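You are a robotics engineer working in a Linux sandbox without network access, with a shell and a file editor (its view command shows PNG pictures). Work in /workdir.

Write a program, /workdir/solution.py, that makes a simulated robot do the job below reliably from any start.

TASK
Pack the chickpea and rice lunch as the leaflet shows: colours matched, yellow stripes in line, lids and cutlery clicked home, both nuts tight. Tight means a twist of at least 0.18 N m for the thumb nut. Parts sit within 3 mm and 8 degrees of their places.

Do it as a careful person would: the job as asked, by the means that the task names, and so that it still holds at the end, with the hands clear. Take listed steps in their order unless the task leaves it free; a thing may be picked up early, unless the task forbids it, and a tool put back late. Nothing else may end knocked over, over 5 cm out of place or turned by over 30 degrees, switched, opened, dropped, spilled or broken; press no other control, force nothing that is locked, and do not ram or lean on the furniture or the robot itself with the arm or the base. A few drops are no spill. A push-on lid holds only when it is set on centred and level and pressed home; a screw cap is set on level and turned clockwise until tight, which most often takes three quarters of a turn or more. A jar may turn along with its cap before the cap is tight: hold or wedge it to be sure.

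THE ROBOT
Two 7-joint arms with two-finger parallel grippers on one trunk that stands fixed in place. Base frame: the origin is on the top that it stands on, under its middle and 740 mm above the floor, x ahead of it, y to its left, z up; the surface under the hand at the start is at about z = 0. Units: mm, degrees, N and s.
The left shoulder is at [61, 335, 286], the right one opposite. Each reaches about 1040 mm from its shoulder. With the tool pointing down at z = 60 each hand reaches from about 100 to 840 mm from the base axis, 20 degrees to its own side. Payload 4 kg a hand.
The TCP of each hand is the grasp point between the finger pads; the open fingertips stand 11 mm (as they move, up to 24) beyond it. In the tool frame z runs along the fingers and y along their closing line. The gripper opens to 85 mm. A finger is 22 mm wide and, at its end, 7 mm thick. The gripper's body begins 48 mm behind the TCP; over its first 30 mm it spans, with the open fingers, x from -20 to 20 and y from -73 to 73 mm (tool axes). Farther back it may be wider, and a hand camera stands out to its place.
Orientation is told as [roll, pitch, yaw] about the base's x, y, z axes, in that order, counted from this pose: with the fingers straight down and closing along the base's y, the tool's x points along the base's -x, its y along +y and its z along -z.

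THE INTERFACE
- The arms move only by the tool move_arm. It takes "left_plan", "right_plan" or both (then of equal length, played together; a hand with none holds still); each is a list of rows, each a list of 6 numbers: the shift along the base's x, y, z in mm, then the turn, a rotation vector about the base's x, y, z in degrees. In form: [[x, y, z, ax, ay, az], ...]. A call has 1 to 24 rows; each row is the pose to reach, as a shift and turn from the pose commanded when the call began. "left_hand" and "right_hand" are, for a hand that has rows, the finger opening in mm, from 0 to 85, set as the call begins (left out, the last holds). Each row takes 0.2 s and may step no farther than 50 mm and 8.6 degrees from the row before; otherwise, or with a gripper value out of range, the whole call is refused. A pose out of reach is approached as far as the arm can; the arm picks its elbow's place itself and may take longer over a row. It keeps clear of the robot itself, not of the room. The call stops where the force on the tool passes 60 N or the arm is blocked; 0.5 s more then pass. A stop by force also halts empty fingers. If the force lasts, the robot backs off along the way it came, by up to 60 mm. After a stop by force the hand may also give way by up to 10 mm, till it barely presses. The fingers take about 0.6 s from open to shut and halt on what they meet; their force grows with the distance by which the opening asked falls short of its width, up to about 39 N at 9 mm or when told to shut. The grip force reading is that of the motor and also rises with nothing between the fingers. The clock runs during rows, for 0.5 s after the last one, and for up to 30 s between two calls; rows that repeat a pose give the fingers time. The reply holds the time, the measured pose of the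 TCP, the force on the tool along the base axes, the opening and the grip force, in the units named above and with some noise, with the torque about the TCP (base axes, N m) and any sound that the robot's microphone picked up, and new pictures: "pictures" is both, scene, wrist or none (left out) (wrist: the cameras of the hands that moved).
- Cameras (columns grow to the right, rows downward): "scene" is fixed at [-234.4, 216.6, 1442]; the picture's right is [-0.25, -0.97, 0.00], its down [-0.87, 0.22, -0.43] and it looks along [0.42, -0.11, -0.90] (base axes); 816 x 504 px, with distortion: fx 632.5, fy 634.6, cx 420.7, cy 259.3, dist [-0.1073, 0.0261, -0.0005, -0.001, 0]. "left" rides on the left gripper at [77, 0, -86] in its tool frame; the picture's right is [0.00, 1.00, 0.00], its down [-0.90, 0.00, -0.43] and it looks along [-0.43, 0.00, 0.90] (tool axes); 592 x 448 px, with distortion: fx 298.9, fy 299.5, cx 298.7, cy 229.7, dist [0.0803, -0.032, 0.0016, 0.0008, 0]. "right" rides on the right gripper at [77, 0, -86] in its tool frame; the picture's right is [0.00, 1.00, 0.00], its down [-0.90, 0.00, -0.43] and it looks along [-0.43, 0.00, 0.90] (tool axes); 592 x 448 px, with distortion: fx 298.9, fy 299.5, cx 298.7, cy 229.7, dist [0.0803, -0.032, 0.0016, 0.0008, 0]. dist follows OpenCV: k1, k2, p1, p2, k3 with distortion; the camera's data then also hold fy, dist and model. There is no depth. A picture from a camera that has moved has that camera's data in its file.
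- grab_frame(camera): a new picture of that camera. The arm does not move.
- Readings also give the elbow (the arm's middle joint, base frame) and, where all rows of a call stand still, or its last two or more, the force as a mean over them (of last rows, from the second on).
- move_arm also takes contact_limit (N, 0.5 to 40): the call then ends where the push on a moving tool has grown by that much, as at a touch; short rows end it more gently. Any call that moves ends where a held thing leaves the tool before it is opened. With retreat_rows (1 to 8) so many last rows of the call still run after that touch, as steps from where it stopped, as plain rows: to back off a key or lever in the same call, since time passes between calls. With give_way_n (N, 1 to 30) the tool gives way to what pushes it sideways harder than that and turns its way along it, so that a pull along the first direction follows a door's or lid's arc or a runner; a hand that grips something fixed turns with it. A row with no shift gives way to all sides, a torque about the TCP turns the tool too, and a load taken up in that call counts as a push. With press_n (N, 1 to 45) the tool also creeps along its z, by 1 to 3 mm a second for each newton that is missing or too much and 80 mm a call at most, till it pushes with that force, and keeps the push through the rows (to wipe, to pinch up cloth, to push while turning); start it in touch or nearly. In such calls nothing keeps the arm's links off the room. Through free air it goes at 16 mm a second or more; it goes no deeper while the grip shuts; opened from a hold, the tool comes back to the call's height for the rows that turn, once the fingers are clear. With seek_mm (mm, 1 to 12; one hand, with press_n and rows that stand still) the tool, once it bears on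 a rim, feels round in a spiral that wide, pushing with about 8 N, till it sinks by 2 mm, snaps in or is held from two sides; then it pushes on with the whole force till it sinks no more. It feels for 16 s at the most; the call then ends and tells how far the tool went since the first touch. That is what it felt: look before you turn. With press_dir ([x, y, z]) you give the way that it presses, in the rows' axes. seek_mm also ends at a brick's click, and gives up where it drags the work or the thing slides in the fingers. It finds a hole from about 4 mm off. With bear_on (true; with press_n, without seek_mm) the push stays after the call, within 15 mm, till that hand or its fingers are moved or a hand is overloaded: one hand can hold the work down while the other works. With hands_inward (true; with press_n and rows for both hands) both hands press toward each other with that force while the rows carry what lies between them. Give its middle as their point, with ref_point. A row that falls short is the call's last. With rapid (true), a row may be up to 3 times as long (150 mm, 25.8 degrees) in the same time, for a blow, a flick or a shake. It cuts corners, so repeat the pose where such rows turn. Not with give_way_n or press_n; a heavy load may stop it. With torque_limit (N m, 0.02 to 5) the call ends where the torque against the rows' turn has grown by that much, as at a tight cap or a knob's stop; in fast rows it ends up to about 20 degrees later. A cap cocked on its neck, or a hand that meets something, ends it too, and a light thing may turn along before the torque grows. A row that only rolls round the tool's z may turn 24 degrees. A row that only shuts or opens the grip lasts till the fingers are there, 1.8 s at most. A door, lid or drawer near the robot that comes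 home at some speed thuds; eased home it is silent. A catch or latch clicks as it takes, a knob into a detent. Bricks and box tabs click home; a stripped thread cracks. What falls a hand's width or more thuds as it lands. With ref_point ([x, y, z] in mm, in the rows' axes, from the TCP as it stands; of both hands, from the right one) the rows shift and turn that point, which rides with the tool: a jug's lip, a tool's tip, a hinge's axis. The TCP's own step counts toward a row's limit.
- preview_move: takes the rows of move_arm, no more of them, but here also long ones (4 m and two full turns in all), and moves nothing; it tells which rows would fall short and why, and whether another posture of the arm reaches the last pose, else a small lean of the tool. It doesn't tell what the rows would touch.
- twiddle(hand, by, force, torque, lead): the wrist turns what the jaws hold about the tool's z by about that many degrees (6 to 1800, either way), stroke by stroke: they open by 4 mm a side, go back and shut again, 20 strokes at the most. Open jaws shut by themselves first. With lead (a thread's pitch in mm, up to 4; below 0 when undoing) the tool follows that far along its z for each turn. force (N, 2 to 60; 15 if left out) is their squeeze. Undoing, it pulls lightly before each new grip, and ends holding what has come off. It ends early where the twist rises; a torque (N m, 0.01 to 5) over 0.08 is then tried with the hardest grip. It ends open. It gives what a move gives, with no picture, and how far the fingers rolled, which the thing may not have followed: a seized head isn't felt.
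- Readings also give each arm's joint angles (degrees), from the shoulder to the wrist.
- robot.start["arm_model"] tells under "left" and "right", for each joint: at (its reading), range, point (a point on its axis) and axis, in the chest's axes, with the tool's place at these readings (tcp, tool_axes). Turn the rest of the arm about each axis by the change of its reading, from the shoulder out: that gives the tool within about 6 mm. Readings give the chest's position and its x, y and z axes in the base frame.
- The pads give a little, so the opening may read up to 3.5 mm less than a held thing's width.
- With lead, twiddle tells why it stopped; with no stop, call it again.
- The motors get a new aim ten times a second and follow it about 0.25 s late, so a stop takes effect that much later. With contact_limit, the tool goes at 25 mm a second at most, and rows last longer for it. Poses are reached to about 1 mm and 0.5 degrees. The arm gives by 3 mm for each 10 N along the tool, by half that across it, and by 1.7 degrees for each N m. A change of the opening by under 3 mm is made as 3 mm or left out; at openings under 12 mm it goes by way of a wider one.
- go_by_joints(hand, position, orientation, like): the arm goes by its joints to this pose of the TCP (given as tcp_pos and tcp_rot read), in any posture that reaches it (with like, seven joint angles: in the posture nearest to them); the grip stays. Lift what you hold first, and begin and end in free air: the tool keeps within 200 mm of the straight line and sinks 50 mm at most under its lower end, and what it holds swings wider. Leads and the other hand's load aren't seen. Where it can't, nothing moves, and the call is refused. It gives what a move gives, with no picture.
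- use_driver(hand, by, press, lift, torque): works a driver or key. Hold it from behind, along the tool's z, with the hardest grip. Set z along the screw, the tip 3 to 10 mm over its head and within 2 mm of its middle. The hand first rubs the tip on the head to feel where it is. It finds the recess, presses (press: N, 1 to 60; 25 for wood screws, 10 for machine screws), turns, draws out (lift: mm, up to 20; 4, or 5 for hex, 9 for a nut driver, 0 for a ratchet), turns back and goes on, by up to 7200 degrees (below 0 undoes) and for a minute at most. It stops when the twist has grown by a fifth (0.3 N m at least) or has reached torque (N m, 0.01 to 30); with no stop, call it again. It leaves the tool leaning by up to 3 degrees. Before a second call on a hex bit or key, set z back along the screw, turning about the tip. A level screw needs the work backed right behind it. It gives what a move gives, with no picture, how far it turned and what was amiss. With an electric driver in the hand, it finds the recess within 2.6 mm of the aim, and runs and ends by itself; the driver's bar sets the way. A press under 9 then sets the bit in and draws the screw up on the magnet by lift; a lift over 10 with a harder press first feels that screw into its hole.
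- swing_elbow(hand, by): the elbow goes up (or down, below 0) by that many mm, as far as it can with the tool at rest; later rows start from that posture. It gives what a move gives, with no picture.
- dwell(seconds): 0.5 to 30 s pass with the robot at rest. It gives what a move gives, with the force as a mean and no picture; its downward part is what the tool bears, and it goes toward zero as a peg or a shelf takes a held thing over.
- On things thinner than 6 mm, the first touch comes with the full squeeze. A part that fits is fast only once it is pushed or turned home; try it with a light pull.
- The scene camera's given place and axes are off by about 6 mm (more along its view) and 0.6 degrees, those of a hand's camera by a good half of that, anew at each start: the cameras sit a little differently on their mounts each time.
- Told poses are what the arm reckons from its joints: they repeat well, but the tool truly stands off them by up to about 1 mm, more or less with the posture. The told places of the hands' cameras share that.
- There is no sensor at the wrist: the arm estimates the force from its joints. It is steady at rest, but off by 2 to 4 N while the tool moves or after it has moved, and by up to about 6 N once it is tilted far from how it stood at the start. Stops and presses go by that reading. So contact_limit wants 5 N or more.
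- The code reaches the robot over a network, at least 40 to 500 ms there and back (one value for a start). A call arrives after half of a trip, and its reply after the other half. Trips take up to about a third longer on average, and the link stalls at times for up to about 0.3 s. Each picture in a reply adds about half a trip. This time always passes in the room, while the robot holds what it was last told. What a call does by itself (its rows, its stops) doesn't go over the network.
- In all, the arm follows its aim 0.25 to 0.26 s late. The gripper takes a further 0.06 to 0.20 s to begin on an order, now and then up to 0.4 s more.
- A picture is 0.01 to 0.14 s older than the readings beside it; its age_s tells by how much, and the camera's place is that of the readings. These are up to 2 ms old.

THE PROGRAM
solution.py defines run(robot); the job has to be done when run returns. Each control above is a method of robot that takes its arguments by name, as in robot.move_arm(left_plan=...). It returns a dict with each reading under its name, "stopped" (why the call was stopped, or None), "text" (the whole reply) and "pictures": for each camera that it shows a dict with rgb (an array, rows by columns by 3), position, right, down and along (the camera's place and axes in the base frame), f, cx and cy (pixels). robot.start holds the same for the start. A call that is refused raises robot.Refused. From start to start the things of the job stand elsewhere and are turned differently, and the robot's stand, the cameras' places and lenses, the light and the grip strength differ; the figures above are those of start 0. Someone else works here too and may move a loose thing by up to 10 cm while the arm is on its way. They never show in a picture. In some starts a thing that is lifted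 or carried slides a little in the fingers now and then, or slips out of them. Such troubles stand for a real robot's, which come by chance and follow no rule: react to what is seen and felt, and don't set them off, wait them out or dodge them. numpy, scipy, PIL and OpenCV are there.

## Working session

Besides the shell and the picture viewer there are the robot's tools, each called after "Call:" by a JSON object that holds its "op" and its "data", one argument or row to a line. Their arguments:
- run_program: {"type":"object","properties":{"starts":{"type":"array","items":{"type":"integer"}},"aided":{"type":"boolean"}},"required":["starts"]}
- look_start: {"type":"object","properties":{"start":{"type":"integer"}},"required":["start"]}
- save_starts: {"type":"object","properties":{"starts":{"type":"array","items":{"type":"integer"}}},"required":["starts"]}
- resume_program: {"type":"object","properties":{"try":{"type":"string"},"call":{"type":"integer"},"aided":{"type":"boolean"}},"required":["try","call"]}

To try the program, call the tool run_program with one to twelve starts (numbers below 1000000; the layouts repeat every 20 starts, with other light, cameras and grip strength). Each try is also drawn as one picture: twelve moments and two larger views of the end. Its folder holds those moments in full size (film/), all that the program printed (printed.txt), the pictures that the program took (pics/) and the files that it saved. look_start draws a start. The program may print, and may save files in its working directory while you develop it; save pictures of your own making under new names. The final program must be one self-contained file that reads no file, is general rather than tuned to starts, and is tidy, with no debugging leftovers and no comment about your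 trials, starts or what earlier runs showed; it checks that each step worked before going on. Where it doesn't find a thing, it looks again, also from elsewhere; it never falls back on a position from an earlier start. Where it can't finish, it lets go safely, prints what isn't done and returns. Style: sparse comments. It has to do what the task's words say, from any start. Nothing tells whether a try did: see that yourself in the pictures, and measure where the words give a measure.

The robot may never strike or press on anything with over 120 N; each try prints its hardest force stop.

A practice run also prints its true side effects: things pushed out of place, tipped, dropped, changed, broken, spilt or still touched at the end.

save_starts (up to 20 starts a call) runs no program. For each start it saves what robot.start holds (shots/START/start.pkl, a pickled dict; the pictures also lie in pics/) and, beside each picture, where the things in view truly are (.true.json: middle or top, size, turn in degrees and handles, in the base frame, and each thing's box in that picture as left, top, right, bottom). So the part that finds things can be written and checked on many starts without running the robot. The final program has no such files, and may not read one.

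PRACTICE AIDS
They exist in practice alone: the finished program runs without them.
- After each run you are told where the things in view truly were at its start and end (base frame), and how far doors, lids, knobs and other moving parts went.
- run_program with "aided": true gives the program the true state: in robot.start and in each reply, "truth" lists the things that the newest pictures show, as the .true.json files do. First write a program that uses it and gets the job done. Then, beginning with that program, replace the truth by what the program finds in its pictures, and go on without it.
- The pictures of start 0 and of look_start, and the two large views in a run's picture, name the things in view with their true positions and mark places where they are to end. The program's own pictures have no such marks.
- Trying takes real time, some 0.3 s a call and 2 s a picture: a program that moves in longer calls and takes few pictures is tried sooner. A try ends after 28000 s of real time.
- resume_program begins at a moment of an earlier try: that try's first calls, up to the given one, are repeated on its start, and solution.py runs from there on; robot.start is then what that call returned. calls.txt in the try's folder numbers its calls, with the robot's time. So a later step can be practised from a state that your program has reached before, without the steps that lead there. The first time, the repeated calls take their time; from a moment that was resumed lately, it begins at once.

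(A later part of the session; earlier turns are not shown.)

Call:
{"op": "run_program", "data": {
  "starts": [0,1,2,5,7,8,9,14]
}}

```text
start 0: the program ran to its end; ended at 2029 s after 912 calls; force stops 0; side effects: none; picture: runs/033_start0/film.png
truly, at the start (base frame, mm): deep lunch tier middle [473.0, 60.0, 70.0], turned -90.0 degrees; rice tub middle [333.0, 495.0, 29.0], turned -30.0 degrees; chickpea tub middle [536.0, 249.0, 29.0], turned 96.0 degrees; shallow lunch tier middle [535.0, 394.0, 28.0], turned -166.0 degrees; cilantro pot middle [380.0, -239.0, 21.0], turned 98.0 degrees; lemon pot middle [321.0, -27.0, 21.0], turned 116.0 degrees; yogurt pot middle [369.0, -338.0, 21.0], turned -103.0 degrees; chili pot middle [375.0, 99.0, 21.0], turned 12.0 degrees; lunch box cover middle [475.0, -240.0, 24.0], turned -90.0 degrees; rice tub lid middle [202.0, 119.0, 12.0], turned 46.0 degrees; chickpea tub lid middle [218.0, 320.0, 12.0], turned -121.0 degrees; green pot cap middle [276.0, -160.0, 12.0], turned 37.0 degrees; yellow pot cap middle [178.0, -234.0, 10.0], turned 119.0 degrees; blue pot cap middle [281.0, -397.0, 9.0], turned 151.0 degrees; orange pot cap middle [183.0, -133.0, 10.0], turned -23.0 degrees; lunch spoon middle [210.0, -7.0, 12.0], turned 165.0 degrees
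truly, at the end (base frame, mm): deep lunch tier middle [474.0, 60.0, 70.0], turned -90.0 degrees; shallow lunch tier middle [475.0, 60.0, 90.0], turned -90.0 degrees; lunch box cover middle [474.0, 60.0, 130.0], turned -90.0 degrees; lunch spoon middle [438.0, 61.0, 123.0], turned -90.0 degrees; lunch fork middle [510.0, 61.0, 123.0], turned -90.0 degrees; thumb nut middle [474.0, -46.0, 127.0], turned 68.0 degrees; thumb nut middle [475.0, 166.0, 127.0], turned -81.0 degrees; leaflet middle [-150.0, 773.0, 363.0], turned 180.0 degrees; address label middle [220.0, -692.0, 75.0], turned -90.0 degrees; chickpea carton middle [48.0, -742.0, 21.0], turned 0.0 degrees; label feeder middle [246.0, -693.0, 38.0], turned -90.0 degrees; brown carton left wall middle [115.0, -907.0, 9.0], turned to 2.0 degrees (shut 90.0, open 0.0); rice box middle [48.0, -643.0, 20.0], turned 3.0 degrees; brown carton left bottom flap middle [25.0, -907.0, 9.0], turned to 0.0 degrees (shut 90.0, open 0.0); brown carton left top flap middle [205.0, -907.0, 9.0], turned to 0.0 degrees (shut 90.0, open 0.0); brown carton middle [115.0, -943.0, 2.0], turned -90.0 degrees
truly, parts that move: brown carton left wall turns from 90 (shut) to 0 (open) degrees: 2 at the start, 2 to 2 on the way, 2 at the end; brown carton left bottom flap turns from 90 (shut) to 0 (open) degrees: 0 at the start, 0 to 0 on the way, 0 at the end; brown carton left top flap turns from 90 (shut) to 0 (open) degrees: 0 at the start, 0 to 0 on the way, 0 at the end
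The lunch is packed.

start 1: the program ran to its end; ended at 1954 s after 955 calls; force stops 0; side effects: none; picture: runs/033_start1/film.png
truly, at the start (base frame, mm): deep lunch tier middle [473.0, 160.0, 70.0], turned -90.0 degrees; rice tub middle [305.0, 622.0, 27.0], turned 156.0 degrees; chickpea tub middle [237.0, 468.0, 29.0], turned -83.0 degrees; shallow lunch tier middle [549.0, 442.0, 28.0], turned -6.0 degrees; cilantro pot middle [260.0, -62.0, 21.0], turned -76.0 degrees; lemon pot middle [284.0, 270.0, 21.0], turned 123.0 degrees; yogurt pot middle [177.0, -68.0, 19.0], turned -69.0 degrees; chili pot middle [276.0, -171.0, 21.0], turned 41.0 degrees; lunch box cover middle [473.0, -154.0, 24.0], turned -90.0 degrees; rice tub lid middle [197.0, 85.0, 12.0], turned -87.0 degrees; chickpea tub lid middle [305.0, 373.0, 12.0], turned -92.0 degrees; green pot cap middle [364.0, 156.0, 12.0], turned -91.0 degrees; yellow pot cap middle [207.0, -135.0, 12.0], turned 165.0 degrees; blue pot cap middle [194.0, 16.0, 12.0], turned -173.0 degrees; orange pot cap middle [339.0, -244.0, 12.0], turned 34.0 degrees; lunch spoon middle [208.0, 178.0, 12.0], turned 7.0 degrees
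truly, at the end (base frame, mm): deep lunch tier middle [473.0, 161.0, 70.0], turned -90.0 degrees; shallow lunch tier middle [474.0, 161.0, 90.0], turned -90.0 degrees; lunch box cover middle [474.0, 161.0, 130.0], turned -90.0 degrees; lunch spoon middle [438.0, 162.0, 123.0], turned -90.0 degrees; lunch fork middle [510.0, 161.0, 123.0], turned -90.0 degrees; thumb nut middle [473.0, 55.0, 127.0], turned 147.0 degrees; thumb nut middle [473.0, 267.0, 127.0], turned -146.0 degrees; leaflet middle [-150.0, 877.0, 363.0], turned -179.0 degrees; brown carton left wall middle [115.0, -807.0, 9.0], turned to 2.0 degrees (shut 90.0, open 0.0); brown carton left bottom flap middle [25.0, -807.0, 9.0], turned to 0.0 degrees (shut 90.0, open 0.0); address label middle [220.0, -592.0, 75.0], turned -90.0 degrees; brown carton front bottom flap middle [21.0, -843.0, 2.0], turned to 0.0 degrees (shut 90.0, open 0.0); brown carton left top flap middle [205.0, -807.0, 9.0], turned to 0.0 degrees (shut 90.0, open 0.0); chickpea carton middle [48.0, -643.0, 21.0], turned 0.0 degrees; brown carton front top flap middle [209.0, -843.0, 2.0], turned to 0.0 degrees (shut 90.0, open 0.0); label feeder middle [246.0, -593.0, 38.0], turned -90.0 degrees
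truly, parts that move: brown carton left wall turns from 90 (shut) to 0 (open) degrees: 2 at the start, 2 to 2 on the way, 2 at the end; brown carton left bottom flap turns from 90 (shut) to 0 (open) degrees: 0 at the start, 0 to 0 on the way, 0 at the end; brown carton front bottom flap turns from 90 (shut) to 0 (open) degrees: 0 at the start, 0 to 0 on the way, 0 at the end; brown carton left top flap turns from 90 (shut) to 0 (open) degrees: 0 at the start, 0 to 0 on the way, 0 at the end; brown carton front top flap turns from 90 (shut) to 0 (open) degrees: 0 at the start, 0 to 0 on the way, 0 at the end
The lunch is packed.

start 2: the program ran to its end; ended at 2028 s after 871 calls; force stops 0; side effects: none; picture: runs/033_start2/film.png
truly, at the start (base frame, mm): deep lunch tier middle [473.0, 160.0, 70.0], turned -90.0 degrees; rice tub middle [342.0, 559.0, 29.0], turned -124.0 degrees; chickpea tub middle [195.0, 458.0, 29.0], turned 15.0 degrees; shallow lunch tier middle [499.0, 439.0, 28.0], turned -99.0 degrees; cilantro pot middle [359.0, -62.0, 21.0], turned 23.0 degrees; lemon pot middle [367.0, 141.0, 21.0], turned 82.0 degrees; yogurt pot middle [278.0, -135.0, 21.0], turned 153.0 degrees; chili pot middle [275.0, -293.0, 18.0], turned 86.0 degrees; lunch box cover middle [475.0, -140.0, 24.0], turned -90.0 degrees; rice tub lid middle [187.0, 354.0, 12.0], turned 90.0 degrees; chickpea tub lid middle [242.0, 268.0, 12.0], turned -106.0 degrees; green pot cap middle [178.0, -198.0, 10.0], turned -149.0 degrees; yellow pot cap middle [337.0, -249.0, 12.0], turned -25.0 degrees; blue pot cap middle [198.0, -275.0, 10.0], turned 153.0 degrees; orange pot cap middle [264.0, -11.0, 12.0], turned 9.0 degrees; lunch spoon middle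 [220.0, 183.0, 12.0], turned -168.0 degrees
truly, at the end (base frame, mm): deep lunch tier middle [475.0, 161.0, 70.0], turned -91.0 degrees; shallow lunch tier middle [475.0, 161.0, 90.0], turned -91.0 degrees; lunch box cover middle [475.0, 161.0, 130.0], turned -91.0 degrees; lunch spoon middle [439.0, 162.0, 123.0], turned -91.0 degrees; lunch fork middle [511.0, 161.0, 123.0], turned -91.0 degrees; thumb nut middle [477.0, 267.0, 127.0], turned 31.0 degrees; thumb nut middle [473.0, 55.0, 127.0], turned 92.0 degrees; brown carton left wall middle [115.0, -807.0, 9.0], turned to 2.0 degrees (shut 90.0, open 0.0); brown carton left bottom flap middle [25.0, -807.0, 9.0], turned to 0.0 degrees (shut 90.0, open 0.0); address label middle [220.0, -592.0, 75.0], turned -90.0 degrees; brown carton front bottom flap middle [21.0, -843.0, 2.0], turned to 0.0 degrees (shut 90.0, open 0.0); brown carton left top flap middle [205.0, -807.0, 9.0], turned to 0.0 degrees (shut 90.0, open 0.0); chickpea carton middle [48.0, -643.0, 21.0], turned 0.0 degrees; brown carton front top flap middle [209.0, -843.0, 2.0], turned to 0.0 degrees (shut 90.0, open 0.0); label feeder middle [246.0, -593.0, 38.0], turned -90.0 degrees; brown carton back wall middle [115.0, -1012.0, 12.0], turned to 178.0 degrees (shut 90.0, open 0.0)
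truly, parts that move: brown carton left wall turns from 90 (shut) to 0 (open) degrees: 2 at the start, 2 to 2 on the way, 2 at the end; brown carton left bottom flap turns from 90 (shut) to 0 (open) degrees: 0 at the start, 0 to 0 on the way, 0 at the end; brown carton front bottom flap turns from 90 (shut) to 0 (open) degrees: 0 at the start, 0 to 0 on the way, 0 at the end; brown carton left top flap turns from 90 (shut) to 0 (open) degrees: 0 at the start, 0 to 0 on the way, 0 at the end; brown carton front top flap turns from 90 (shut) to 0 (open) degrees: 0 at the start, 0 to 0 on the way, 0 at the end; brown carton back wall turns from 90 (shut) to 0 (open) degrees: 178 at the start, 178 to 178 on the way, 178 at the end
The lunch is packed.

start 5: the program ran to its end; ended at 1492 s after 761 calls; force stops 0; side effects: none; picture: runs/033_start5/film.png
truly, at the start (base frame, mm): deep lunch tier middle [473.0, 160.0, 70.0], turned -90.0 degrees; rice tub middle [238.0, 605.0, 28.0], turned 106.0 degrees; chickpea tub middle [267.0, 495.0, 29.0], turned 57.0 degrees; shallow lunch tier middle [500.0, 428.0, 28.0], turned -178.0 degrees; cilantro pot middle [404.0, -17.0, 21.0], turned 102.0 degrees; lemon pot middle [262.0, 159.0, 21.0], turned -7.0 degrees; yogurt pot middle [178.0, -240.0, 19.0], turned 178.0 degrees; chili pot middle [177.0, 221.0, 19.0], turned -137.0 degrees; lunch box cover middle [451.0, -195.0, 24.0], turned -81.0 degrees; rice tub lid middle [305.0, 285.0, 12.0], turned -92.0 degrees; chickpea tub lid middle [305.0, 373.0, 12.0], turned -92.0 degrees; green pot cap middle [308.0, -58.0, 12.0], turned 168.0 degrees; yellow pot cap middle [331.0, -287.0, 10.0], turned -8.0 degrees; blue pot cap middle [225.0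, -87.0, 12.0], turned 31.0 degrees; orange pot cap middle [243.0, -302.0, 6.0], turned -166.0 degrees; lunch spoon middle [186.0, 21.0, 11.0], turned -38.0 degrees
truly, at the end (base frame, mm): deep lunch tier middle [473.0, 160.0, 70.0], turned -90.0 degrees; rice tub middle [474.0, 201.0, 33.0], turned 90.0 degrees; chickpea tub middle [474.0, 118.0, 33.0], turned -90.0 degrees; shallow lunch tier middle [257.0, 313.0, 28.0], turned -92.0 degrees; cilantro pot middle [232.0, 358.0, 25.0], turned -112.0 degrees; lemon pot middle [229.0, 268.0, 25.0], turned -36.0 degrees; yogurt pot middle [284.0, 356.0, 25.0], turned 144.0 degrees; chili pot middle [281.0, 266.0, 25.0], turned 71.0 degrees; lunch box cover middle [451.0, -195.0, 24.0], turned -81.0 degrees; rice tub lid middle [474.0, 201.0, 54.0], turned 90.0 degrees; chickpea tub lid middle [474.0, 118.0, 54.0], turned -90.0 degrees; green pot cap middle [232.0, 358.0, 38.0], turned -48.0 degrees; yellow pot cap middle [229.0, 268.0, 38.0], turned 23.0 degrees; blue pot cap middle [284.0, 356.0, 38.0], turned -128.0 degrees; orange pot cap middle [233.0, 233.0, 32.0], turned 6.0 degrees; lunch spoon middle [186.0, 21.0, 11.0], turned -38.0 degrees
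Giving up: the right arm did not get through.
Not done: the cover is not packed; the orange cap is not packed; the spoon is not packed; the fork is not packed; the nut is not packed; the nut is no

start 7: the program ran to its end; ended at 1831 s after 937 calls; force stops 0; side effects: none; picture: runs/033_start7/film.png
truly, at the start (base frame, mm): deep lunch tier middle [473.0, 160.0, 70.0], turned -90.0 degrees; rice tub middle [281.0, 596.0, 29.0], turned -89.0 degrees; chickpea tub middle [311.0, 430.0, 29.0], turned 175.0 degrees; shallow lunch tier middle [533.0, 461.0, 28.0], turned -67.0 degrees; cilantro pot middle [335.0, -120.0, 21.0], turned -15.0 degrees; lemon pot middle [403.0, -302.0, 15.0], turned 153.0 degrees; yogurt pot middle [335.0, -266.0, 21.0], turned 3.0 degrees; chili pot middle [201.0, 74.0, 21.0], turned 148.0 degrees; lunch box cover middle [475.0, -140.0, 24.0], turned -90.0 degrees; rice tub lid middle [345.0, 316.0, 12.0], turned -102.0 degrees; chickpea tub lid middle [179.0, 392.0, 11.0], turned 100.0 degrees; green pot cap middle [311.0, -21.0, 12.0], turned -149.0 degrees; yellow pot cap middle [197.0, -250.0, 12.0], turned -104.0 degrees; blue pot cap middle [174.0, -59.0, 9.0], turned 52.0 degrees; orange pot cap middle [278.0, -184.0, 12.0], turned 75.0 degrees; lunch spoon middle [255.0, 141.0, 12.0], turned -90.0 degrees
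truly, at the end (base frame, mm): deep lunch tier middle [473.0, 161.0, 70.0], turned -91.0 degrees; shallow lunch tier middle [473.0, 160.0, 90.0], turned -91.0 degrees; lunch box cover middle [473.0, 161.0, 130.0], turned -90.0 degrees; lunch spoon middle [437.0, 162.0, 123.0], turned -90.0 degrees; lunch fork middle [509.0, 161.0, 123.0], turned -91.0 degrees; thumb nut middle [474.0, 267.0, 127.0], turned 75.0 degrees; thumb nut middle [472.0, 55.0, 127.0], turned -163.0 degrees; leaflet middle [-150.0, 876.0, 363.0], turned -179.0 degrees; brown carton left wall middle [115.0, -807.0, 9.0], turned to 2.0 degrees (shut 90.0, open 0.0); brown carton left bottom flap middle [25.0, -807.0, 9.0], turned to 0.0 degrees (shut 90.0, open 0.0); address label middle [220.0, -592.0, 75.0], turned -90.0 degrees; brown carton front bottom flap middle [21.0, -843.0, 2.0], turned to 0.0 degrees (shut 90.0, open 0.0); brown carton left top flap middle [205.0, -807.0, 9.0], turned to 0.0 degrees (shut 90.0, open 0.0); chickpea carton middle [48.0, -643.0, 21.0], turned 0.0 degrees; brown carton front top flap middle [209.0, -843.0, 2.0], turned to 0.0 degrees (shut 90.0, open 0.0); label feeder middle [246.0, -593.0, 38.0], turned -90.0 degrees
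truly, parts that move: brown carton left wall turns from 90 (shut) to 0 (open) degrees: 2 at the start, 2 to 2 on the way, 2 at the end; brown carton left bottom flap turns from 90 (shut) to 0 (open) degrees: 0 at the start, 0 to 0 on the way, 0 at the end; brown carton front bottom flap turns from 90 (shut) to 0 (open) degrees: 0 at the start, 0 to 0 on the way, 0 at the end; brown carton left top flap turns from 90 (shut) to 0 (open) degrees: 0 at the start, 0 to 0 on the way, 0 at the end; brown carton front top flap turns from 90 (shut) to 0 (open) degrees: 0 at the start, 0 to 0 on the way, 0 at the end
The lunch is packed.

start 8: the program ran to its end; ended at 1695 s after 851 calls; force stops 0; side effects: none; picture: runs/033_start8/film.png
truly, at the start (base frame, mm): deep lunch tier middle [475.0, 191.0, 70.0], turned -90.0 degrees; chickpea tub middle [334.0, 471.0, 29.0], turned -35.0 degrees; shallow lunch tier middle [515.0, 526.0, 28.0], turned -100.0 degrees; cilantro pot middle [352.0, -137.0, 21.0], turned 4.0 degrees; lemon pot middle [419.0, 28.0, 21.0], turned -150.0 degrees; yogurt pot middle [361.0, -202.0, 21.0], turned 138.0 degrees; chili pot middle [219.0, -298.0, 15.0], turned -124.0 degrees; lunch box cover middle [480.0, -174.0, 24.0], turned -97.0 degrees; rice tub lid middle [179.0, 201.0, 10.0], turned 7.0 degrees; chickpea tub lid middle [181.0, 447.0, 11.0], turned -84.0 degrees; green pot cap middle [193.0, -2.0, 12.0], turned 12.0 degrees; yellow pot cap middle [194.0, 99.0, 12.0], turned -120.0 degrees; blue pot cap middle [348.0, -25.0, 12.0], turned -62.0 degrees; orange pot cap middle [261.0, -3.0, 12.0], turned -9.0 degrees; lunch spoon middle [257.0, 172.0, 12.0], turned -90.0 degrees; lunch fork middle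 [357.0, 140.0, 12.0], turned -72.0 degrees
truly, at the end (base frame, mm): deep lunch tier middle [477.0, 193.0, 70.0], turned -90.0 degrees; shallow lunch tier middle [477.0, 193.0, 90.0], turned -90.0 degrees; lunch box cover middle [477.0, 193.0, 130.0], turned -90.0 degrees; lunch spoon middle [441.0, 194.0, 123.0], turned -90.0 degrees; lunch fork middle [513.0, 193.0, 123.0], turned -91.0 degrees; thumb nut middle [476.0, 87.0, 127.0], turned -47.0 degrees; thumb nut middle [477.0, 299.0, 127.0], turned 42.0 degrees; brown carton left wall middle [115.0, -807.0, 9.0], turned to 2.0 degrees (shut 90.0, open 0.0); brown carton left bottom flap middle [25.0, -807.0, 9.0], turned to 0.0 degrees (shut 90.0, open 0.0); brown carton middle [115.0, -843.0, 2.0], turned -90.0 degrees; address label middle [220.0, -592.0, 75.0], turned -90.0 degrees; brown carton front bottom flap middle [21.0, -843.0, 2.0], turned to 0.0 degrees (shut 90.0, open 0.0); brown carton left top flap middle [205.0, -807.0, 9.0], turned to 0.0 degrees (shut 90.0, open 0.0); chickpea carton middle [48.0, -643.0, 21.0], turned 0.0 degrees; brown carton front top flap middle [209.0, -843.0, 2.0], turned to 0.0 degrees (shut 90.0, open 0.0); label feeder middle [246.0, -593.0, 38.0], turned -90.0 degrees
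truly, parts that move: brown carton left wall turns from 90 (shut) to 0 (open) degrees: 2 at the start, 2 to 2 on the way, 2 at the end; brown carton left bottom flap turns from 90 (shut) to 0 (open) degrees: 0 at the start, 0 to 0 on the way, 0 at the end; brown carton front bottom flap turns from 90 (shut) to 0 (open) degrees: 0 at the start, 0 to 0 on the way, 0 at the end; brown carton left top flap turns from 90 (shut) to 0 (open) degrees: 0 at the start, 0 to 0 on the way, 0 at the end; brown carton front top flap turns from 90 (shut) to 0 (open) degrees: 0 at the start, 0 to 0 on the way, 0 at the end
The lunch is packed.

start 9: the program ran to its end; ended at 385 s after 164 calls; force stops 0; side effects: none; picture: runs/033_start9/film.png
truly, at the start (base frame, mm): deep lunch tier middle [473.0, 160.0, 70.0], turned -90.0 degrees; rice tub middle [328.0, 626.0, 27.0], turned 136.0 degrees; chickpea tub middle [182.0, 305.0, 28.0], turned 51.0 degrees; shallow lunch tier middle [520.0, 456.0, 28.0], turned 167.0 degrees; cilantro pot middle [323.0, -178.0, 21.0], turned -177.0 degrees; lemon pot middle [377.0, 0.0, 21.0], turned 160.0 degrees; yogurt pot middle [343.0, -253.0, 21.0], turned -26.0 degrees; chili pot middle [178.0, -158.0, 19.0], turned 138.0 degrees; lunch box cover middle [475.0, -140.0, 24.0], turned -90.0 degrees; rice tub lid middle [305.0, 285.0, 12.0], turned -92.0 degrees; chickpea tub lid middle [252.0, 482.0, 12.0], turned -102.0 degrees; yellow pot cap middle [240.0, -254.0, 12.0], turned 104.0 degrees; orange pot cap middle [330.0, -66.0, 12.0], turned -169.0 degrees; lunch spoon middle [253.0, 108.0, 12.0], turned 78.0 degrees; lunch fork middle [315.0, 141.0, 12.0], turned -90.0 degrees; thumb nut middle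 [566.0, 312.0, 14.0], turned 158.0 degrees
truly, at the end (base frame, mm): deep lunch tier middle [473.0, 160.0, 70.0], turned -90.0 degrees; rice tub middle [328.0, 626.0, 27.0], turned 136.0 degrees; chickpea tub middle [165.0, 293.0, 27.0], turned 52.0 degrees; shallow lunch tier middle [520.0, 456.0, 28.0], turned 167.0 degrees; cilantro pot middle [323.0, -178.0, 21.0], turned -177.0 degrees; lemon pot middle [377.0, 0.0, 21.0], turned 160.0 degrees; yogurt pot middle [343.0, -253.0, 21.0], turned -26.0 degrees; chili pot middle [178.0, -158.0, 19.0], turned 138.0 degrees; lunch box cover middle [475.0, -140.0, 24.0], turned -90.0 degrees; rice tub lid middle [310.0, 286.0, 12.0], turned -93.0 degrees; chickpea tub lid middle [252.0, 482.0, 12.0], turned -102.0 degrees; green pot cap middle [183.0, 66.0, 10.0], turned -103.0 degrees; yellow pot cap middle [240.0, -254.0, 12.0], turned 104.0 degrees; orange pot cap middle [330.0, -66.0, 12.0], turned -169.0 degrees; lunch spoon middle [253.0, 108.0, 12.0], turned 78.0 degrees; lunch fork middle [374.0, 196.0, 12.0], turned -94.0 degrees
Giving up: the right arm did not get through.
Not done: the shallow is not packed; the cover is not packed; the white lid is not packed; the red lid is not packed; the white tub is not packed; the

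start 14: the program ran to its end; ended at 1907 s after 889 calls; force stops 0; side effects: none; picture: runs/033_start14/film.png
truly, at the start (base frame, mm): deep lunch tier middle [473.0, 160.0, 70.0], turned -90.0 degrees; rice tub middle [236.0, 559.0, 29.0], turned -35.0 degrees; chickpea tub middle [305.0, 460.0, 29.0], turned -88.0 degrees; shallow lunch tier middle [495.0, 427.0, 28.0], turned -55.0 degrees; cilantro pot middle [184.0, -125.0, 20.0], turned 49.0 degrees; lemon pot middle [207.0, 104.0, 21.0], turned -1.0 degrees; yogurt pot middle [255.0, -204.0, 21.0], turned 137.0 degrees; chili pot middle [474.0, -71.0, 21.0], turned 41.0 degrees; lunch box cover middle [446.0, -247.0, 24.0], turned 75.0 degrees; rice tub lid middle [187.0, 249.0, 11.0], turned -13.0 degrees; chickpea tub lid middle [305.0, 373.0, 12.0], turned -92.0 degrees; green pot cap middle [187.0, -262.0, 10.0], turned -81.0 degrees; yellow pot cap middle [194.0, -7.0, 12.0], turned -160.0 degrees; blue pot cap middle [381.0, -18.0, 12.0], turned -120.0 degrees; orange pot cap middle [301.0, -293.0, 9.0], turned 133.0 degrees; lunch spoon middle [255.0, 246.0, 12.0], turned -91.0 degrees
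truly, at the end (base frame, mm): deep lunch tier middle [474.0, 160.0, 70.0], turned -90.0 degrees; shallow lunch tier middle [474.0, 159.0, 90.0], turned -90.0 degrees; lunch box cover middle [474.0, 159.0, 130.0], turned -90.0 degrees; lunch spoon middle [438.0, 160.0, 123.0], turned -90.0 degrees; lunch fork middle [510.0, 160.0, 123.0], turned -90.0 degrees; thumb nut middle [474.0, 266.0, 127.0], turned 112.0 degrees; thumb nut middle [473.0, 54.0, 127.0], turned -71.0 degrees; leaflet middle [-150.0, 876.0, 363.0], turned -179.0 degrees; brown carton left wall middle [115.0, -807.0, 9.0], turned to 2.0 degrees (shut 90.0, open 0.0); brown carton left bottom flap middle [25.0, -807.0, 9.0], turned to 0.0 degrees (shut 90.0, open 0.0); address label middle [220.0, -592.0, 75.0], turned -90.0 degrees; brown carton front bottom flap middle [21.0, -843.0, 2.0], turned to 0.0 degrees (shut 90.0, open 0.0); brown carton left top flap middle [205.0, -807.0, 9.0], turned to 0.0 degrees (shut 90.0, open 0.0); chickpea carton middle [48.0, -643.0, 21.0], turned 0.0 degrees; brown carton front top flap middle [209.0, -843.0, 2.0], turned to 0.0 degrees (shut 90.0, open 0.0); label feeder middle [246.0, -593.0, 38.0], turned -90.0 degrees
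truly, parts that move: brown carton left wall turns from 90 (shut) to 0 (open) degrees: 2 at the start, 2 to 2 on the way, 2 at the end; brown carton left bottom flap turns from 90 (shut) to 0 (open) degrees: 0 at the start, 0 to 0 on the way, 0 at the end; brown carton front bottom flap turns from 90 (shut) to 0 (open) degrees: 0 at the start, 0 to 0 on the way, 0 at the end; brown carton left top flap turns from 90 (shut) to 0 (open) degrees: 0 at the start, 0 to 0 on the way, 0 at the end; brown carton front top flap turns from 90 (shut) to 0 (open) degrees: 0 at the start, 0 to 0 on the way, 0 at the end
The lunch is packed.
```

```bash
cd /workdir && for d in runs/033_*; do echo "## $d"; awk '/^=====/{c=$2" "$3; if(/fork|red tub|white lid/) print "   "$0} /SCRAMBLE|TROUBLE|^blocked|^met|make room|gone|put down|Error|find box|located|thud|crack/{print "   ["c"] "$0}' $d/log.txt | cut -c1-190 | head -40; done
```

```text
## runs/033_start0
   [] SCRAMBLE none fork 0
   [] SCRAMBLE red tub [129.8 412.7 0.0 y-141.2 t0.0] left [-0.0 -13.4 42.9 y90.0 t40.0] 8.00
   ===== red tub 15.69 left [-0.0 -13.4 42.9 y90.0 t40.0] 8.00 False
   [red tub] TROUBLE scramble the left arm cannot get there
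   ===== red tub 15.69 left [-0.0 -13.4 42.9 y90.0 t40.0] 8.00 False
   [red tub] TROUBLE scramble the left arm cannot get there
   ===== red tub 15.69 left [-0.0 -13.4 42.9 y90.0 t40.0] 8.00 False
   [red tub] TROUBLE scramble the left arm cannot get there
   [red tub] SCRAMBLE white lid [115.6 229.7 0.0 y-27.3 t0.0] right [0.0 -1.1 24.5 y-90.0 t20.0] 0.00
   ===== white lid 3.01 right [0.0 -1.1 24.5 y-90.0 t20.0] 0.00 False
   [white lid] put down white lid [115.1 228.6 24.6 y-116.9 t20.0]
   [white lid] SCRAMBLE done
   [white lid] SCRAMBLED
   ===== red tub 2.07 left [0.0 21.0 47.8 y90.0 t0.0] 0.00 True
   [white tub] put down white tub [575.0 213.3 56.3 y150.0 t2.9]
   ===== white lid 8.37 right [-0.0 18.5 25.3 y90.0 t10.0] 0.00 True
   [nut 9.87] put down nut [480.1 -148.1 34.3 y90.0 t10.0]
   [nut 0.28] TROUBLE the nut slipped out of the fingers
   [nut 0.28] located nut [483.1 -149.3 6.0 y0.1 t1.0]
   [nut 0.28] TROUBLE the nut is not between the fingers
   [nut 0.28] located nut [482.9 -149.0 6.2 y0.0 t0.9]
   [nut 0.28] TROUBLE the nut slipped out of the fingers
   [nut 0.28] located nut [483.0 -149.7 6.1 y-0.1 t1.2]
   [nut 11.08] put down nut [329.6 99.8 36.9 y-15.0 t9.9]
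   [nut 0.49] TROUBLE the nut is not between the fingers
   [nut 0.49] located nut [332.4 150.8 4.1 y0.3 t1.2]
   ===== fork 1.20 left [-23.0 0.0 27.2 y-0.0 t0.0] 0.00 True
## runs/033_start1
   [] SCRAMBLE none fork 0
   [] SCRAMBLE red tub [132.1 417.5 0.0 y-143.7 t0.0] left [-0.0 -23.4 42.9 y90.0 t40.0] 0.00
   ===== red tub 8.59 left [-0.0 -23.4 42.9 y90.0 t40.0] 0.00 False
   [red tub] put down red tub [117.6 436.3 42.7 y-53.7 t39.7]
   [red tub] SCRAMBLE done
   [red tub] SCRAMBLE white lid [112.9 232.7 0.0 y129.8 t0.0] right [0.0 11.1 26.3 y90.0 t20.0] 0.00
   ===== white lid 7.35 right [0.0 11.1 26.3 y90.0 t20.0] 0.00 False
   [white lid] put down white lid [104.4 225.9 26.7 y-140.1 t19.9]
   [white lid] SCRAMBLE done
   [white lid] SCRAMBLED
   [white tub] put down white tub [353.8 500.7 56.1 y-179.9 t2.7]
   [white tub] put down white tub [352.6 500.6 55.2 y-180.0 t3.3]
   ===== red tub 14.84 right [0.0 -13.4 42.9 y-90.0 t40.0] 15.00 False
   [red tub] TROUBLE the right arm cannot get there
   ===== red tub 14.06 right [-0.0 -10.4 45.0 y90.0 t30.0] 15.00 False
   [red tub] TROUBLE the right arm cannot get there
   ===== red tub 15.41 right [0.0 -31.4 45.0 y-90.0 t30.0] 15.00 False
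   [red tub] TROUBLE there is no room to look from
   ===== red tub 15.47 right [-0.0 -31.4 45.0 y90.0 t30.0] 15.00 False
   [red tub] TROUBLE the right arm cannot get there
   ===== red tub 16.01 left [-0.0 10.4 45.0 y-90.0 t30.0] 15.00 False
   [red tub] put down red tub [313.7 501.2 52.5 y-179.9 t30.3]
   ===== red tub 3.19 left [0.0 -21.0 47.8 y-90.0 t0.0] 0.00 True
   ===== white lid 17.13 right [0.0 22.1 26.3 y90.0 t20.0] 0.00 True
   [green pot] put down green pot [455.8 374.5 45.7 y120.1 t0.0]
   [yellow pot] TROUBLE the yellow pot is not between the fingers
   [yellow pot] located yellow pot [363.8 259.5 0.3 y-0.8 t1.1]
   [nut 13.72] put down nut [351.5 6.4 35.6 y-59.9 t29.9]
   ===== fork 0.88 left [-23.0 0.0 27.3 y180.0 t0.0] 0.00 True
## runs/033_start14
   [] SCRAMBLE fork [370.5 119.2 6.0 y89.7 t0.0] left [-56.7 0.0 28.6 y-0.0 t20.0] 0.00
   ===== fork 4.01 left [-56.7 0.0 28.6 y-0.0 t20.0] 0.00 False
   [fork 4.01] put down fork [370.2 61.0 34.3 y89.5 t20.1]
   [fork 4.01] SCRAMBLE done
   [fork 4.01] SCRAMBLE red tub [134.6 424.9 0.0 y154.4 t0.0] left [-0.0 -28.1 46.5 y90.0 t20.0] 8.00
   ===== red tub 11.63 left [-0.0 -28.1 46.5 y90.0 t20.0] 8.00 False
   [red tub] put down red tub [148.7 450.2 46.3 y-115.2 t21.3]
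   [red tub] SCRAMBLE done
   [red tub] SCRAMBLE white lid [131.0 240.8 0.0 y151.2 t0.0] right [0.0 1.1 26.3 y90.0 t20.0] 0.00
   ===== white lid 3.87 right [0.0 1.1 26.3 y90.0 t20.0] 0.00 False
   [white lid] put down white lid [130.7 239.9 27.0 y-118.8 t20.3]
   [white lid] SCRAMBLE done
   [white lid] SCRAMBLED
   ===== red tub 12.36 left [-0.0 -13.4 42.9 y90.0 t40.0] 0.00 False
   [red tub] put down red tub [336.6 512.4 48.4 y-119.4 t39.8]
   ===== red tub 2.57 left [0.0 -21.0 47.8 y90.0 t0.0] 0.00 True
   ===== white lid 8.56 right [0.0 11.1 26.3 y90.0 t20.0] 0.00 True
   [shallow 0.20] TROUBLE the shallow is not where it was
   [shallow 0.20] located shallow [588.9 433.6 5.9 y-55.7 t0.0]
   [nut 15.41] TROUBLE the right arm cannot get there
   [nut 16.17] put down nut [278.1 32.6 37.0 y-75.1 t29.9]
   ===== fork 10.32 right [-23.0 0.0 27.3 y180.0 t0.0] 15.00 False
   [fork 10.32] put down fork [330.7 101.8 35.0 y-90.9 t0.1]
   ===== fork 0.77 left [-23.0 0.0 26.3 y-0.0 t0.0] 0.00 True
## runs/033_start2
   [] SCRAMBLE none fork 0
   [] SCRAMBLE red tub [117.1 259.2 0.0 y-51.8 t0.0] left [0.0 34.4 42.9 y90.0 t40.0] 8.00
   ===== red tub 15.07 left [0.0 34.4 42.9 y90.0 t40.0] 8.00 False
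   [red tub] put down red tub [146.4 277.7 43.3 y37.6 t40.9]
   [red tub] TROUBLE scramble the left arm cannot get there
   [red tub] located red tub [182.5 460.0 2.6 y16.2 t8.1]
   [red tub] put down red tub [146.4 277.7 43.3 y37.6 t40.9]
   [red tub] TROUBLE scramble the left arm cannot get there
   [red tub] put down red tub [146.4 277.7 43.3 y37.6 t40.9]
   [red tub] TROUBLE scramble the left arm cannot get there
   [red tub] put down red tub [324.2 9.4 49.7 y-150.6 t40.3]
   [red tub] SCRAMBLE none white lid 26
   [red tub] SCRAMBLED
   ===== red tub 8.22 left [-0.0 28.1 46.5 y-90.0 t20.0] 0.00 True
   ===== white lid 6.42 right [-0.0 -11.1 24.3 y90.0 t20.0] 0.00 True
   [white lid] put down white lid [309.1 61.5 32.3 y-30.3 t20.1]
   ===== white lid 2.19 left [0.0 -21.0 21.7 y-90.0 t0.0] 0.00 True
   [nut 11.90] put down nut [532.1 347.8 35.4 y135.1 t19.8]
   [nut 0.28] TROUBLE the nut did not get tight
   ===== fork 1.99 left [-21.3 0.0 27.8 y-0.0 t10.0] 0.00 True
## runs/033_start5
   [] SCRAMBLE fork [362.3 150.3 6.0 y86.6 t0.0] right [-23.0 0.0 27.9 y180.0 t0.0] 0.00
   ===== fork 0.00 right [-23.0 0.0 27.9 y180.0 t0.0] 0.00 False
   [fork 0.00] put down fork [360.9 128.3 33.7 y-93.7 t0.1]
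   [fork 0.00] SCRAMBLE done
   [fork 0.00] SCRAMBLE red tub [126.0 440.4 0.0 y35.2 t0.0] left [-0.0 31.4 45.0 y-90.0 t30.0] 0.00
   ===== red tub 9.01 left [-0.0 31.4 45.0 y-90.0 t30.0] 0.00 False
   [red tub] put down red tub [107.4 466.4 44.8 y-55.0 t30.0]
   [red tub] SCRAMBLE done
   [red tub] SCRAMBLE none white lid 26
   [red tub] SCRAMBLED
   [white tub] put down white tub [575.1 288.7 55.2 y150.0 t3.5]
   [white tub] TROUBLE the white tub slipped out of the fingers
   [white tub] located white tub [519.7 313.2 6.3 y64.5 t6.9]
   ===== red tub 13.74 left [-0.0 7.1 46.5 y-90.0 t20.0] 15.00 False
   [red tub] put down red tub [317.9 508.8 53.2 y-149.6 t20.0]
   ===== red tub 3.27 left [0.0 -21.0 47.8 y-90.0 t0.0] 0.00 True
   ===== white lid 3.38 right [0.0 21.0 22.8 y90.0 t0.0] 0.00 True
   [white lid] TROUBLE the white lid is not between the fingers
   [white lid] located white lid [247.2 292.3 6.6 y88.5 t2.5]
   ===== white lid 3.05 right [-0.0 -18.5 23.3 y-90.0 t10.0] 0.00 True
   [red lid] put down red lid [305.4 -196.0 29.1 y90.1 t4.2]
   [green pot] put down green pot [529.8 350.6 44.5 y-105.0 t0.2]
   [orange cap] TROUBLE the orange cap slipped out of the fingers
   [orange cap] located orange cap [499.8 114.2 73.6 y1.0 t12.0]
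   [orange cap] put down orange cap [282.2 273.6 30.2 y150.0 t0.0]
   [orange cap] put down orange cap [279.6 274.1 31.5 y0.0 t0.0]
   [orange cap] put down orange cap [281.0 274.5 31.5 y-30.0 t0.0]
   [orange cap] TROUBLE the orange cap slipped out of the fingers
   [orange cap] located orange cap [279.8 272.6 14.4 y0.7 t4.8]
   [orange cap] blocked None [283.1 273.8 55.2 y133.7 t0.0] [288.3 278.0 64.5 y133.8 t1.2] 11.48 1.21 [84.8, 61.9, 39.0, 57.6, -35.9, 69.7, -96.8] [4.3, 3.3, 12.6]
   [orange cap] TROUBLE the right arm did not get through
   [orange cap] blocked None [238.1 274.8 176.2 y178.7 t0.0] [233.1 270.9 166.4 y178.7 t1.0] 11.65 1.01 [76.8, 50.6, 6.9, 53.6, -5.0, 77.0, -72.5] [0.3, 2.3, 1.4]
   [orange cap] TROUBLE the right arm did not get through
   [orange cap] TROUBLE the orange cap is not between the fingers
   [orange cap] located orange cap [279.6 265.2 10.5 y-1.2 t5.0]
   [orange cap] blocked None [280.1 262.1 55.2 y-108.8 t0.0] [285.9 260.7 64.4 y-109.1 t1.2] 10.98 1.27 [68.0, 56.7, -3.7, 60.5, 4.9, 62.5, -1.3] [4.6, -4.0, 14.2]
   [orange cap] TROUBLE the right arm did not get through
   [orange cap] blocked None [299.9 221.8 140.2 y-63.8 t0.0] [293.8 223.2 130.8 y-63.4 t1.1] 11.32 1.15 [59.3, 50.1, -16.5, 63.7, 13.0, 68.9, 41.6] [0.6, 2.1, 2.1]
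   [orange cap] TROUBLE the right arm did not get through
## runs/033_start7
   [] SCRAMBLE fork [360.9 158.5 6.0 y-93.6 t0.0] left [-23.0 0.0 26.3 y-0.0 t0.0] 0.00
   ===== fork 0.04 left [-23.0 0.0 26.3 y-0.0 t0.0] 0.00 False
   [fork 0.04] put down fork [362.1 182.0 31.8 y-93.5 t0.0]
   [fork 0.04] SCRAMBLE done
   [fork 0.04] SCRAMBLE red tub [123.4 243.1 0.0 y-35.4 t0.0] right [0.0 -7.1 46.5 y-90.0 t20.0] 0.00
   ===== red tub 4.21 right [0.0 -7.1 46.5 y-90.0 t20.0] 0.00 False
   [red tub] put down red tub [119.2 237.7 46.1 y-125.5 t20.0]
   [red tub] SCRAMBLE done
   [red tub] SCRAMBLE none white lid 26
   [red tub] SCRAMBLED
   ===== red tub 9.47 right [0.0 7.1 46.5 y90.0 t20.0] 0.00 True
   [red tub] TROUBLE the right arm cannot get there
   ===== red tub 9.65 right [-0.0 7.1 46.5 y-90.0 t20.0] 0.00 True
   ===== white lid 3.23 left [0.0 -21.0 21.7 y90.0 t0.0] 0.00 True
   [red lid] put down red lid [379.8 392.5 32.0 y-89.7 t36.1]
   [red lid] put down red lid [398.6 361.0 29.4 y-149.8 t4.1]
   [blue cap]   call 554 move_arm stopped in row 15 (left hand): the held thing left the tool; the commanded pose is now the measured one ['heard: thud']
   [blue cap] TROUBLE the blue cap slipped out of the fingers
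   [blue cap] located blue cap [302.0 19.4 2.8 y-0.7 t5.0]
   [nut 10.10] put down nut [353.2 1.4 35.5 y149.9 t20.3]
   ===== fork 11.10 right [-23.0 0.0 28.3 y-0.0 t0.0] 15.00 False
   [fork 11.10] put down fork [329.5 99.6 34.8 y-90.2 t0.0]
   ===== fork 0.80 left [-23.0 0.0 26.3 y180.0 t0.0] 0.00 True
## runs/033_start8
   [] SCRAMBLE fork [369.3 208.7 6.0 y-88.8 t0.0] right [-23.0 0.0 26.8 y-0.0 t0.0] 8.00
   ===== fork 8.00 right [-23.0 0.0 26.8 y-0.0 t0.0] 8.00 False
   [fork 8.00] put down fork [365.9 233.3 33.4 y-88.2 t8.0]
   [fork 8.00] SCRAMBLE done
   [fork 8.00] SCRAMBLE none red tub 0
   [fork 8.00] SCRAMBLE white lid [117.0 215.6 0.0 y-43.5 t0.0] right [0.0 -1.1 26.3 y-90.0 t20.0] 0.00
   ===== white lid 3.81 right [0.0 -1.1 26.3 y-90.0 t20.0] 0.00 False
   [white lid] put down white lid [116.7 214.9 26.6 y-133.4 t19.8]
   [white lid] SCRAMBLE done
   [white lid] SCRAMBLED
   ===== red tub 2.86 left [0.0 21.0 47.8 y90.0 t0.0] 0.00 True
   ===== white lid 9.31 right [-0.0 18.5 25.3 y90.0 t10.0] 0.00 True
   [orange pot] TROUBLE the orange pot is not where it was
   [orange pot] located orange pot [156.0 -313.5 0.4 y0.1 t1.1]
   [orange pot] TROUBLE the left arm cannot get there
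   [nut 9.19] put down nut [555.0 374.1 34.9 y-74.8 t9.9]
   ===== fork 10.80 right [-23.0 0.0 28.3 y-0.0 t0.0] 15.00 False
   [fork 10.80] put down fork [342.0 78.6 34.7 y121.2 t0.0]
   ===== fork 0.85 left [-23.0 0.0 26.3 y-0.0 t0.0] 0.00 True
## runs/033_start9
   [] SCRAMBLE fork [372.6 196.2 6.0 y-93.9 t0.0] left [-57.1 0.0 27.6 y180.0 t40.0] 0.00
   ===== fork 5.33 left [-57.1 0.0 27.6 y180.0 t40.0] 0.00 False
   [fork 5.33] put down fork [376.9 253.1 33.3 y86.4 t40.0]
   [fork 5.33] SCRAMBLE done
   [fork 5.33] SCRAMBLE red tub [118.6 457.5 0.0 y30.1 t0.0] right [0.0 -13.4 42.9 y-90.0 t40.0] 8.00
   ===== red tub 12.28 right [0.0 -13.4 42.9 y-90.0 t40.0] 8.00 False
   [red tub] put down red tub [128.7 448.0 43.6 y-59.6 t40.5]
   [red tub] TROUBLE scramble the right arm cannot get there
   [red tub] located red tub [167.1 293.1 1.2 y50.8 t5.2]
   [red tub] put down red tub [128.7 448.0 43.6 y-59.6 t40.5]
   [red tub] TROUBLE scramble the right arm cannot get there
   [red tub] put down red tub [128.7 448.0 43.6 y-59.6 t40.5]
   [red tub] TROUBLE scramble the right arm cannot get there
   [red tub] put down red tub [338.5 64.5 50.1 y-59.7 t39.9]
   [red tub] SCRAMBLE white lid [124.2 243.0 0.0 y124.7 t0.0] right [0.0 -22.1 26.3 y-90.0 t20.0] 6.00
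   ===== white lid 10.31 right [0.0 -22.1 26.3 y-90.0 t20.0] 6.00 False
   [white lid] put down white lid [143.4 254.7 26.4 y35.0 t20.7]
   [white lid] TROUBLE scramble the right arm cannot get there
   [white lid] gone red tub [332.1 77.8 5.8 y31.8 t1.7] 0.01
   [white lid] located white lid [307.2 285.4 5.0 y87.0 t2.1]
   [white lid] put down white lid [143.4 254.7 26.4 y35.0 t20.7]
   [white lid] TROUBLE scramble the right arm cannot get there
   [white lid] put down white lid [143.4 254.7 26.4 y35.0 t20.7]
   [white lid] TROUBLE scramble the right arm cannot get there
   [white lid] put down white lid [294.5 280.2 32.4 y-119.7 t19.8]
   [white lid] blocked stopped in row 3 (right hand): the held thing left the tool; the commanded pose is now the measured one [294.5 280.2 49.7 y-119.7 t19.8] [294.4 280.0 49.8 y-119.8 t19.
```

```bash
cd /workdir && awk '/located orange cap \[499/{p=1} p' runs/033_start5/log.txt | head -24 | cut -c1-220; echo; awk '/put down white lid \[294/{p=1} p' runs/033_start9/log.txt | head -60 | cut -c1-250; grep -n -B3 -A8 'SCRAMBLE red tub' runs/033_start9/log.txt | cut -c1-200
```

```text
located orange cap [499.8 114.2 73.6 y1.0 t12.0]
===== yellow cap 1.82 left [0.5 -2.0 25.8 y105.0 t10.0] 0.00 True
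  view 176 call 634 left [320.4 -249.6 140.4 y104.0 t4.0] (-0.03 -0.18 -0.15) [65, 53, -7, 54, 10, 74, 4]
  view 177 call 636 left [332.7 -304.2 90.2 y104.0 t4.0] (-0.00 -0.11 0.09) [67, 66, -6, 35, 10, 79, 5]
measure yellow cap [330.3 -287.7 5.9 y1.1 t9.3] 0.97 [330.1 -288.9 6.0 y0.6 t0.0] 0.79 False
  view 178 call 642 left [329.9 -293.7 31.3 y105.7 t3.6] (-0.49 0.12 0.30) [66, 65, -6, 48, 10, 66, 2]
before [-0.3 -0.1 -0.0 y-0.0 t0.0] 0.90 False 0.59
grip yellow cap 43.60 24.50 [-0.6, -0.2, 0.7]
  view 179 call 643 left [330.3 -293.9 31.3 y105.7 t3.7] (-0.09 -0.08 0.30) [66, 65, -6, 48, 10, 65, 2]
held (-0.21 0.45 0.31)
  view 180 call 646 left [420.5 130.9 178.4 y149.5 t9.8] (0.10 0.08 0.16) [28, 17, 0, 114, 0, 40, 2]
hold 0.55 (0.07 0.12 0.00) 0.57 (-0.08 0.16 0.09) 1.14 0.56
box [473.9 158.5 6.0 y-90.0 t0.0] [-0.0 0.1 0.0 y0.1 t0.0] 0.75
  view 181 call 648 left [450.1 113.1 135.8 y149.5 t10.0] (-0.09 -0.08 -0.17) [29, 25, 0, 112, 0, 34, 2]
hold 0.52 (0.10 -0.03 -0.00) 0.54 (0.15 0.01 -0.12) 0.45 0.54
box [473.8 158.6 6.0 y-90.0 t0.0] [-0.1 -0.1 0.0 y0.0 t0.0] 0.68
guide yellow pot [0.1 0.3 -0.0 y-0.0 t0.0] 0.84
  hop 0 0 [0.2 -0.1 3.3 y0.2 t0.0] [0.7, -1.1, -0.1]
  down [0.5 -0.6 3.0 y0.2 t0.3] [-0.1, -1.2, 2.3]
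  call 652 move_arm stopped in row 7 (left hand): the force on the tool changed by as much as was asked; the commanded pose now li ['heard: snap']
  press 14 [448.9 114.3 95.5 y45.1 t0.6] True
  view 182 call 656 left [448.3 114.5 193.5 y149.9 t0.1] (-0.01 0.09 -0.26) [29, 25, 0, 97, 0, 58, 1]
box [473.1 157.8 6.0 y-90.0 t0.0] [0.8 -0.8 -0.0 y0.0 t0.0] 0.68
RESULT yellow cap [-0.1 0.6 -0.0 y-0.0 t0.0] 0.57

put down white lid [294.5 280.2 32.4 y-119.7 t19.8]
  call 164 move_arm stopped in row 3 (right hand): the held thing left the tool; the commanded pose is now the measured one []
blocked stopped in row 3 (right hand): the held thing left the tool; the commanded pose is now the measured one [294.5 280.2 49.7 y-119.7 t19.8] [294.4 280.0 49.8 y-119.8 t19.9] 0.22 0.11 [78.6, 50.2, 14.1, 84.1, -14.9, 27.6, 0.9] [0.3, 1.6, -0.2]
Traceback (most recent call last):
  File "solution.py", line 1748, in run
    packer.pack()
    ~~~~~~~~~~~^^
  File "solution.py", line 1870, in pack
    M.move(P[name], lambda: shift(r.uniform(112, 135), r.choice([r.uniform(215, 290), r.uniform(400, 470)]), 0) @ turn(z=r.uniform(0, 360)), hard)
    ~~~~~~^^^^^^^^^^^^^^^^^^^^^^^^^^^^^^^^^^^^^^^^^^^^^^^^^^^^^^^^^^^^^^^^^^^^^^^^^^^^^^^^^^^^^^^^^^^^^^^^^^^^^^^^^^^^^^^^^^^^^^^^^^^^^^^^^^^^^^^^
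  File "solution.py", line 1855, in move
    if s.busy.load: s.put_down(s.busy)
                    ~~~~~~~~~~^^^^^^^^
  File "solution.py", line 1514, in put_down
    self.release(hand)
    ~~~~~~~~~~~~^^^^^^
  File "solution.py", line 1504, in release
    hand.go(raised(hand.aim, 30), step=15)
    ~~~~~~~^^^^^^^^^^^^^^^^^^^^^^^^^^^^^^^
  File "solution.py", line 927, in go
    return self.follow([self.aim, goal], opening, look, step)
           ~~~~~~~~~~~^^^^^^^^^^^^^^^^^^^^^^^^^^^^^^^^^^^^^^^
  File "solution.py", line 921, in follow
    raise Blocked(f'the {self.side} arm did not get through')
<run_path>.Blocked: the right arm did not get through

cpu 28.91
38-held (0.17 0.40 -0.27)
39-put down fork [376.9 253.1 33.3 y86.4 t40.0]
40-SCRAMBLE done
41:SCRAMBLE red tub [118.6 457.5 0.0 y30.1 t0.0] right [0.0 -13.4 42.9 y-90.0 t40.0] 8.00
42-===== red tub 12.28 right [0.0 -13.4 42.9 y-90.0 t40.0] 8.00 False
43-  view 30 call 104 right [219.6 272.4 133.6 y-39.5 t34.8] (0.36 0.12 -0.24) [42, 56, -34, 70, -8, 56, 81]
44-  view 31 call 107 right [186.1 302.8 114.6 y-39.8 t35.7] (0.18 -0.08 -0.03) [56, 54, -13, 70, -30, 56, 93]
45-measure red tub [184.6 304.1 6.1 y50.8 t5.4] 0.93 [181.3 303.8 6.0 y50.7 t0.0] 0.82 False
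46-  view 32 call 113 right [192.1 297.3 50.2 y-39.8 t35.7] (0.17 0.03 0.38) [55, 60, -13, 71, -32, 51, 98]
47-before [-0.2 -0.4 -0.0 y0.1 t0.0] 0.74 False 0.42
48-grip red tub 55.20 28.10 [0.4, 1.6, -0.5]
49-  view 33 call 114 right [192.4 296.7 50.3 y-39.6 t35.7] (0.47 -0.57 0.48) [55, 60, -13, 71, -32, 52, 98]
```

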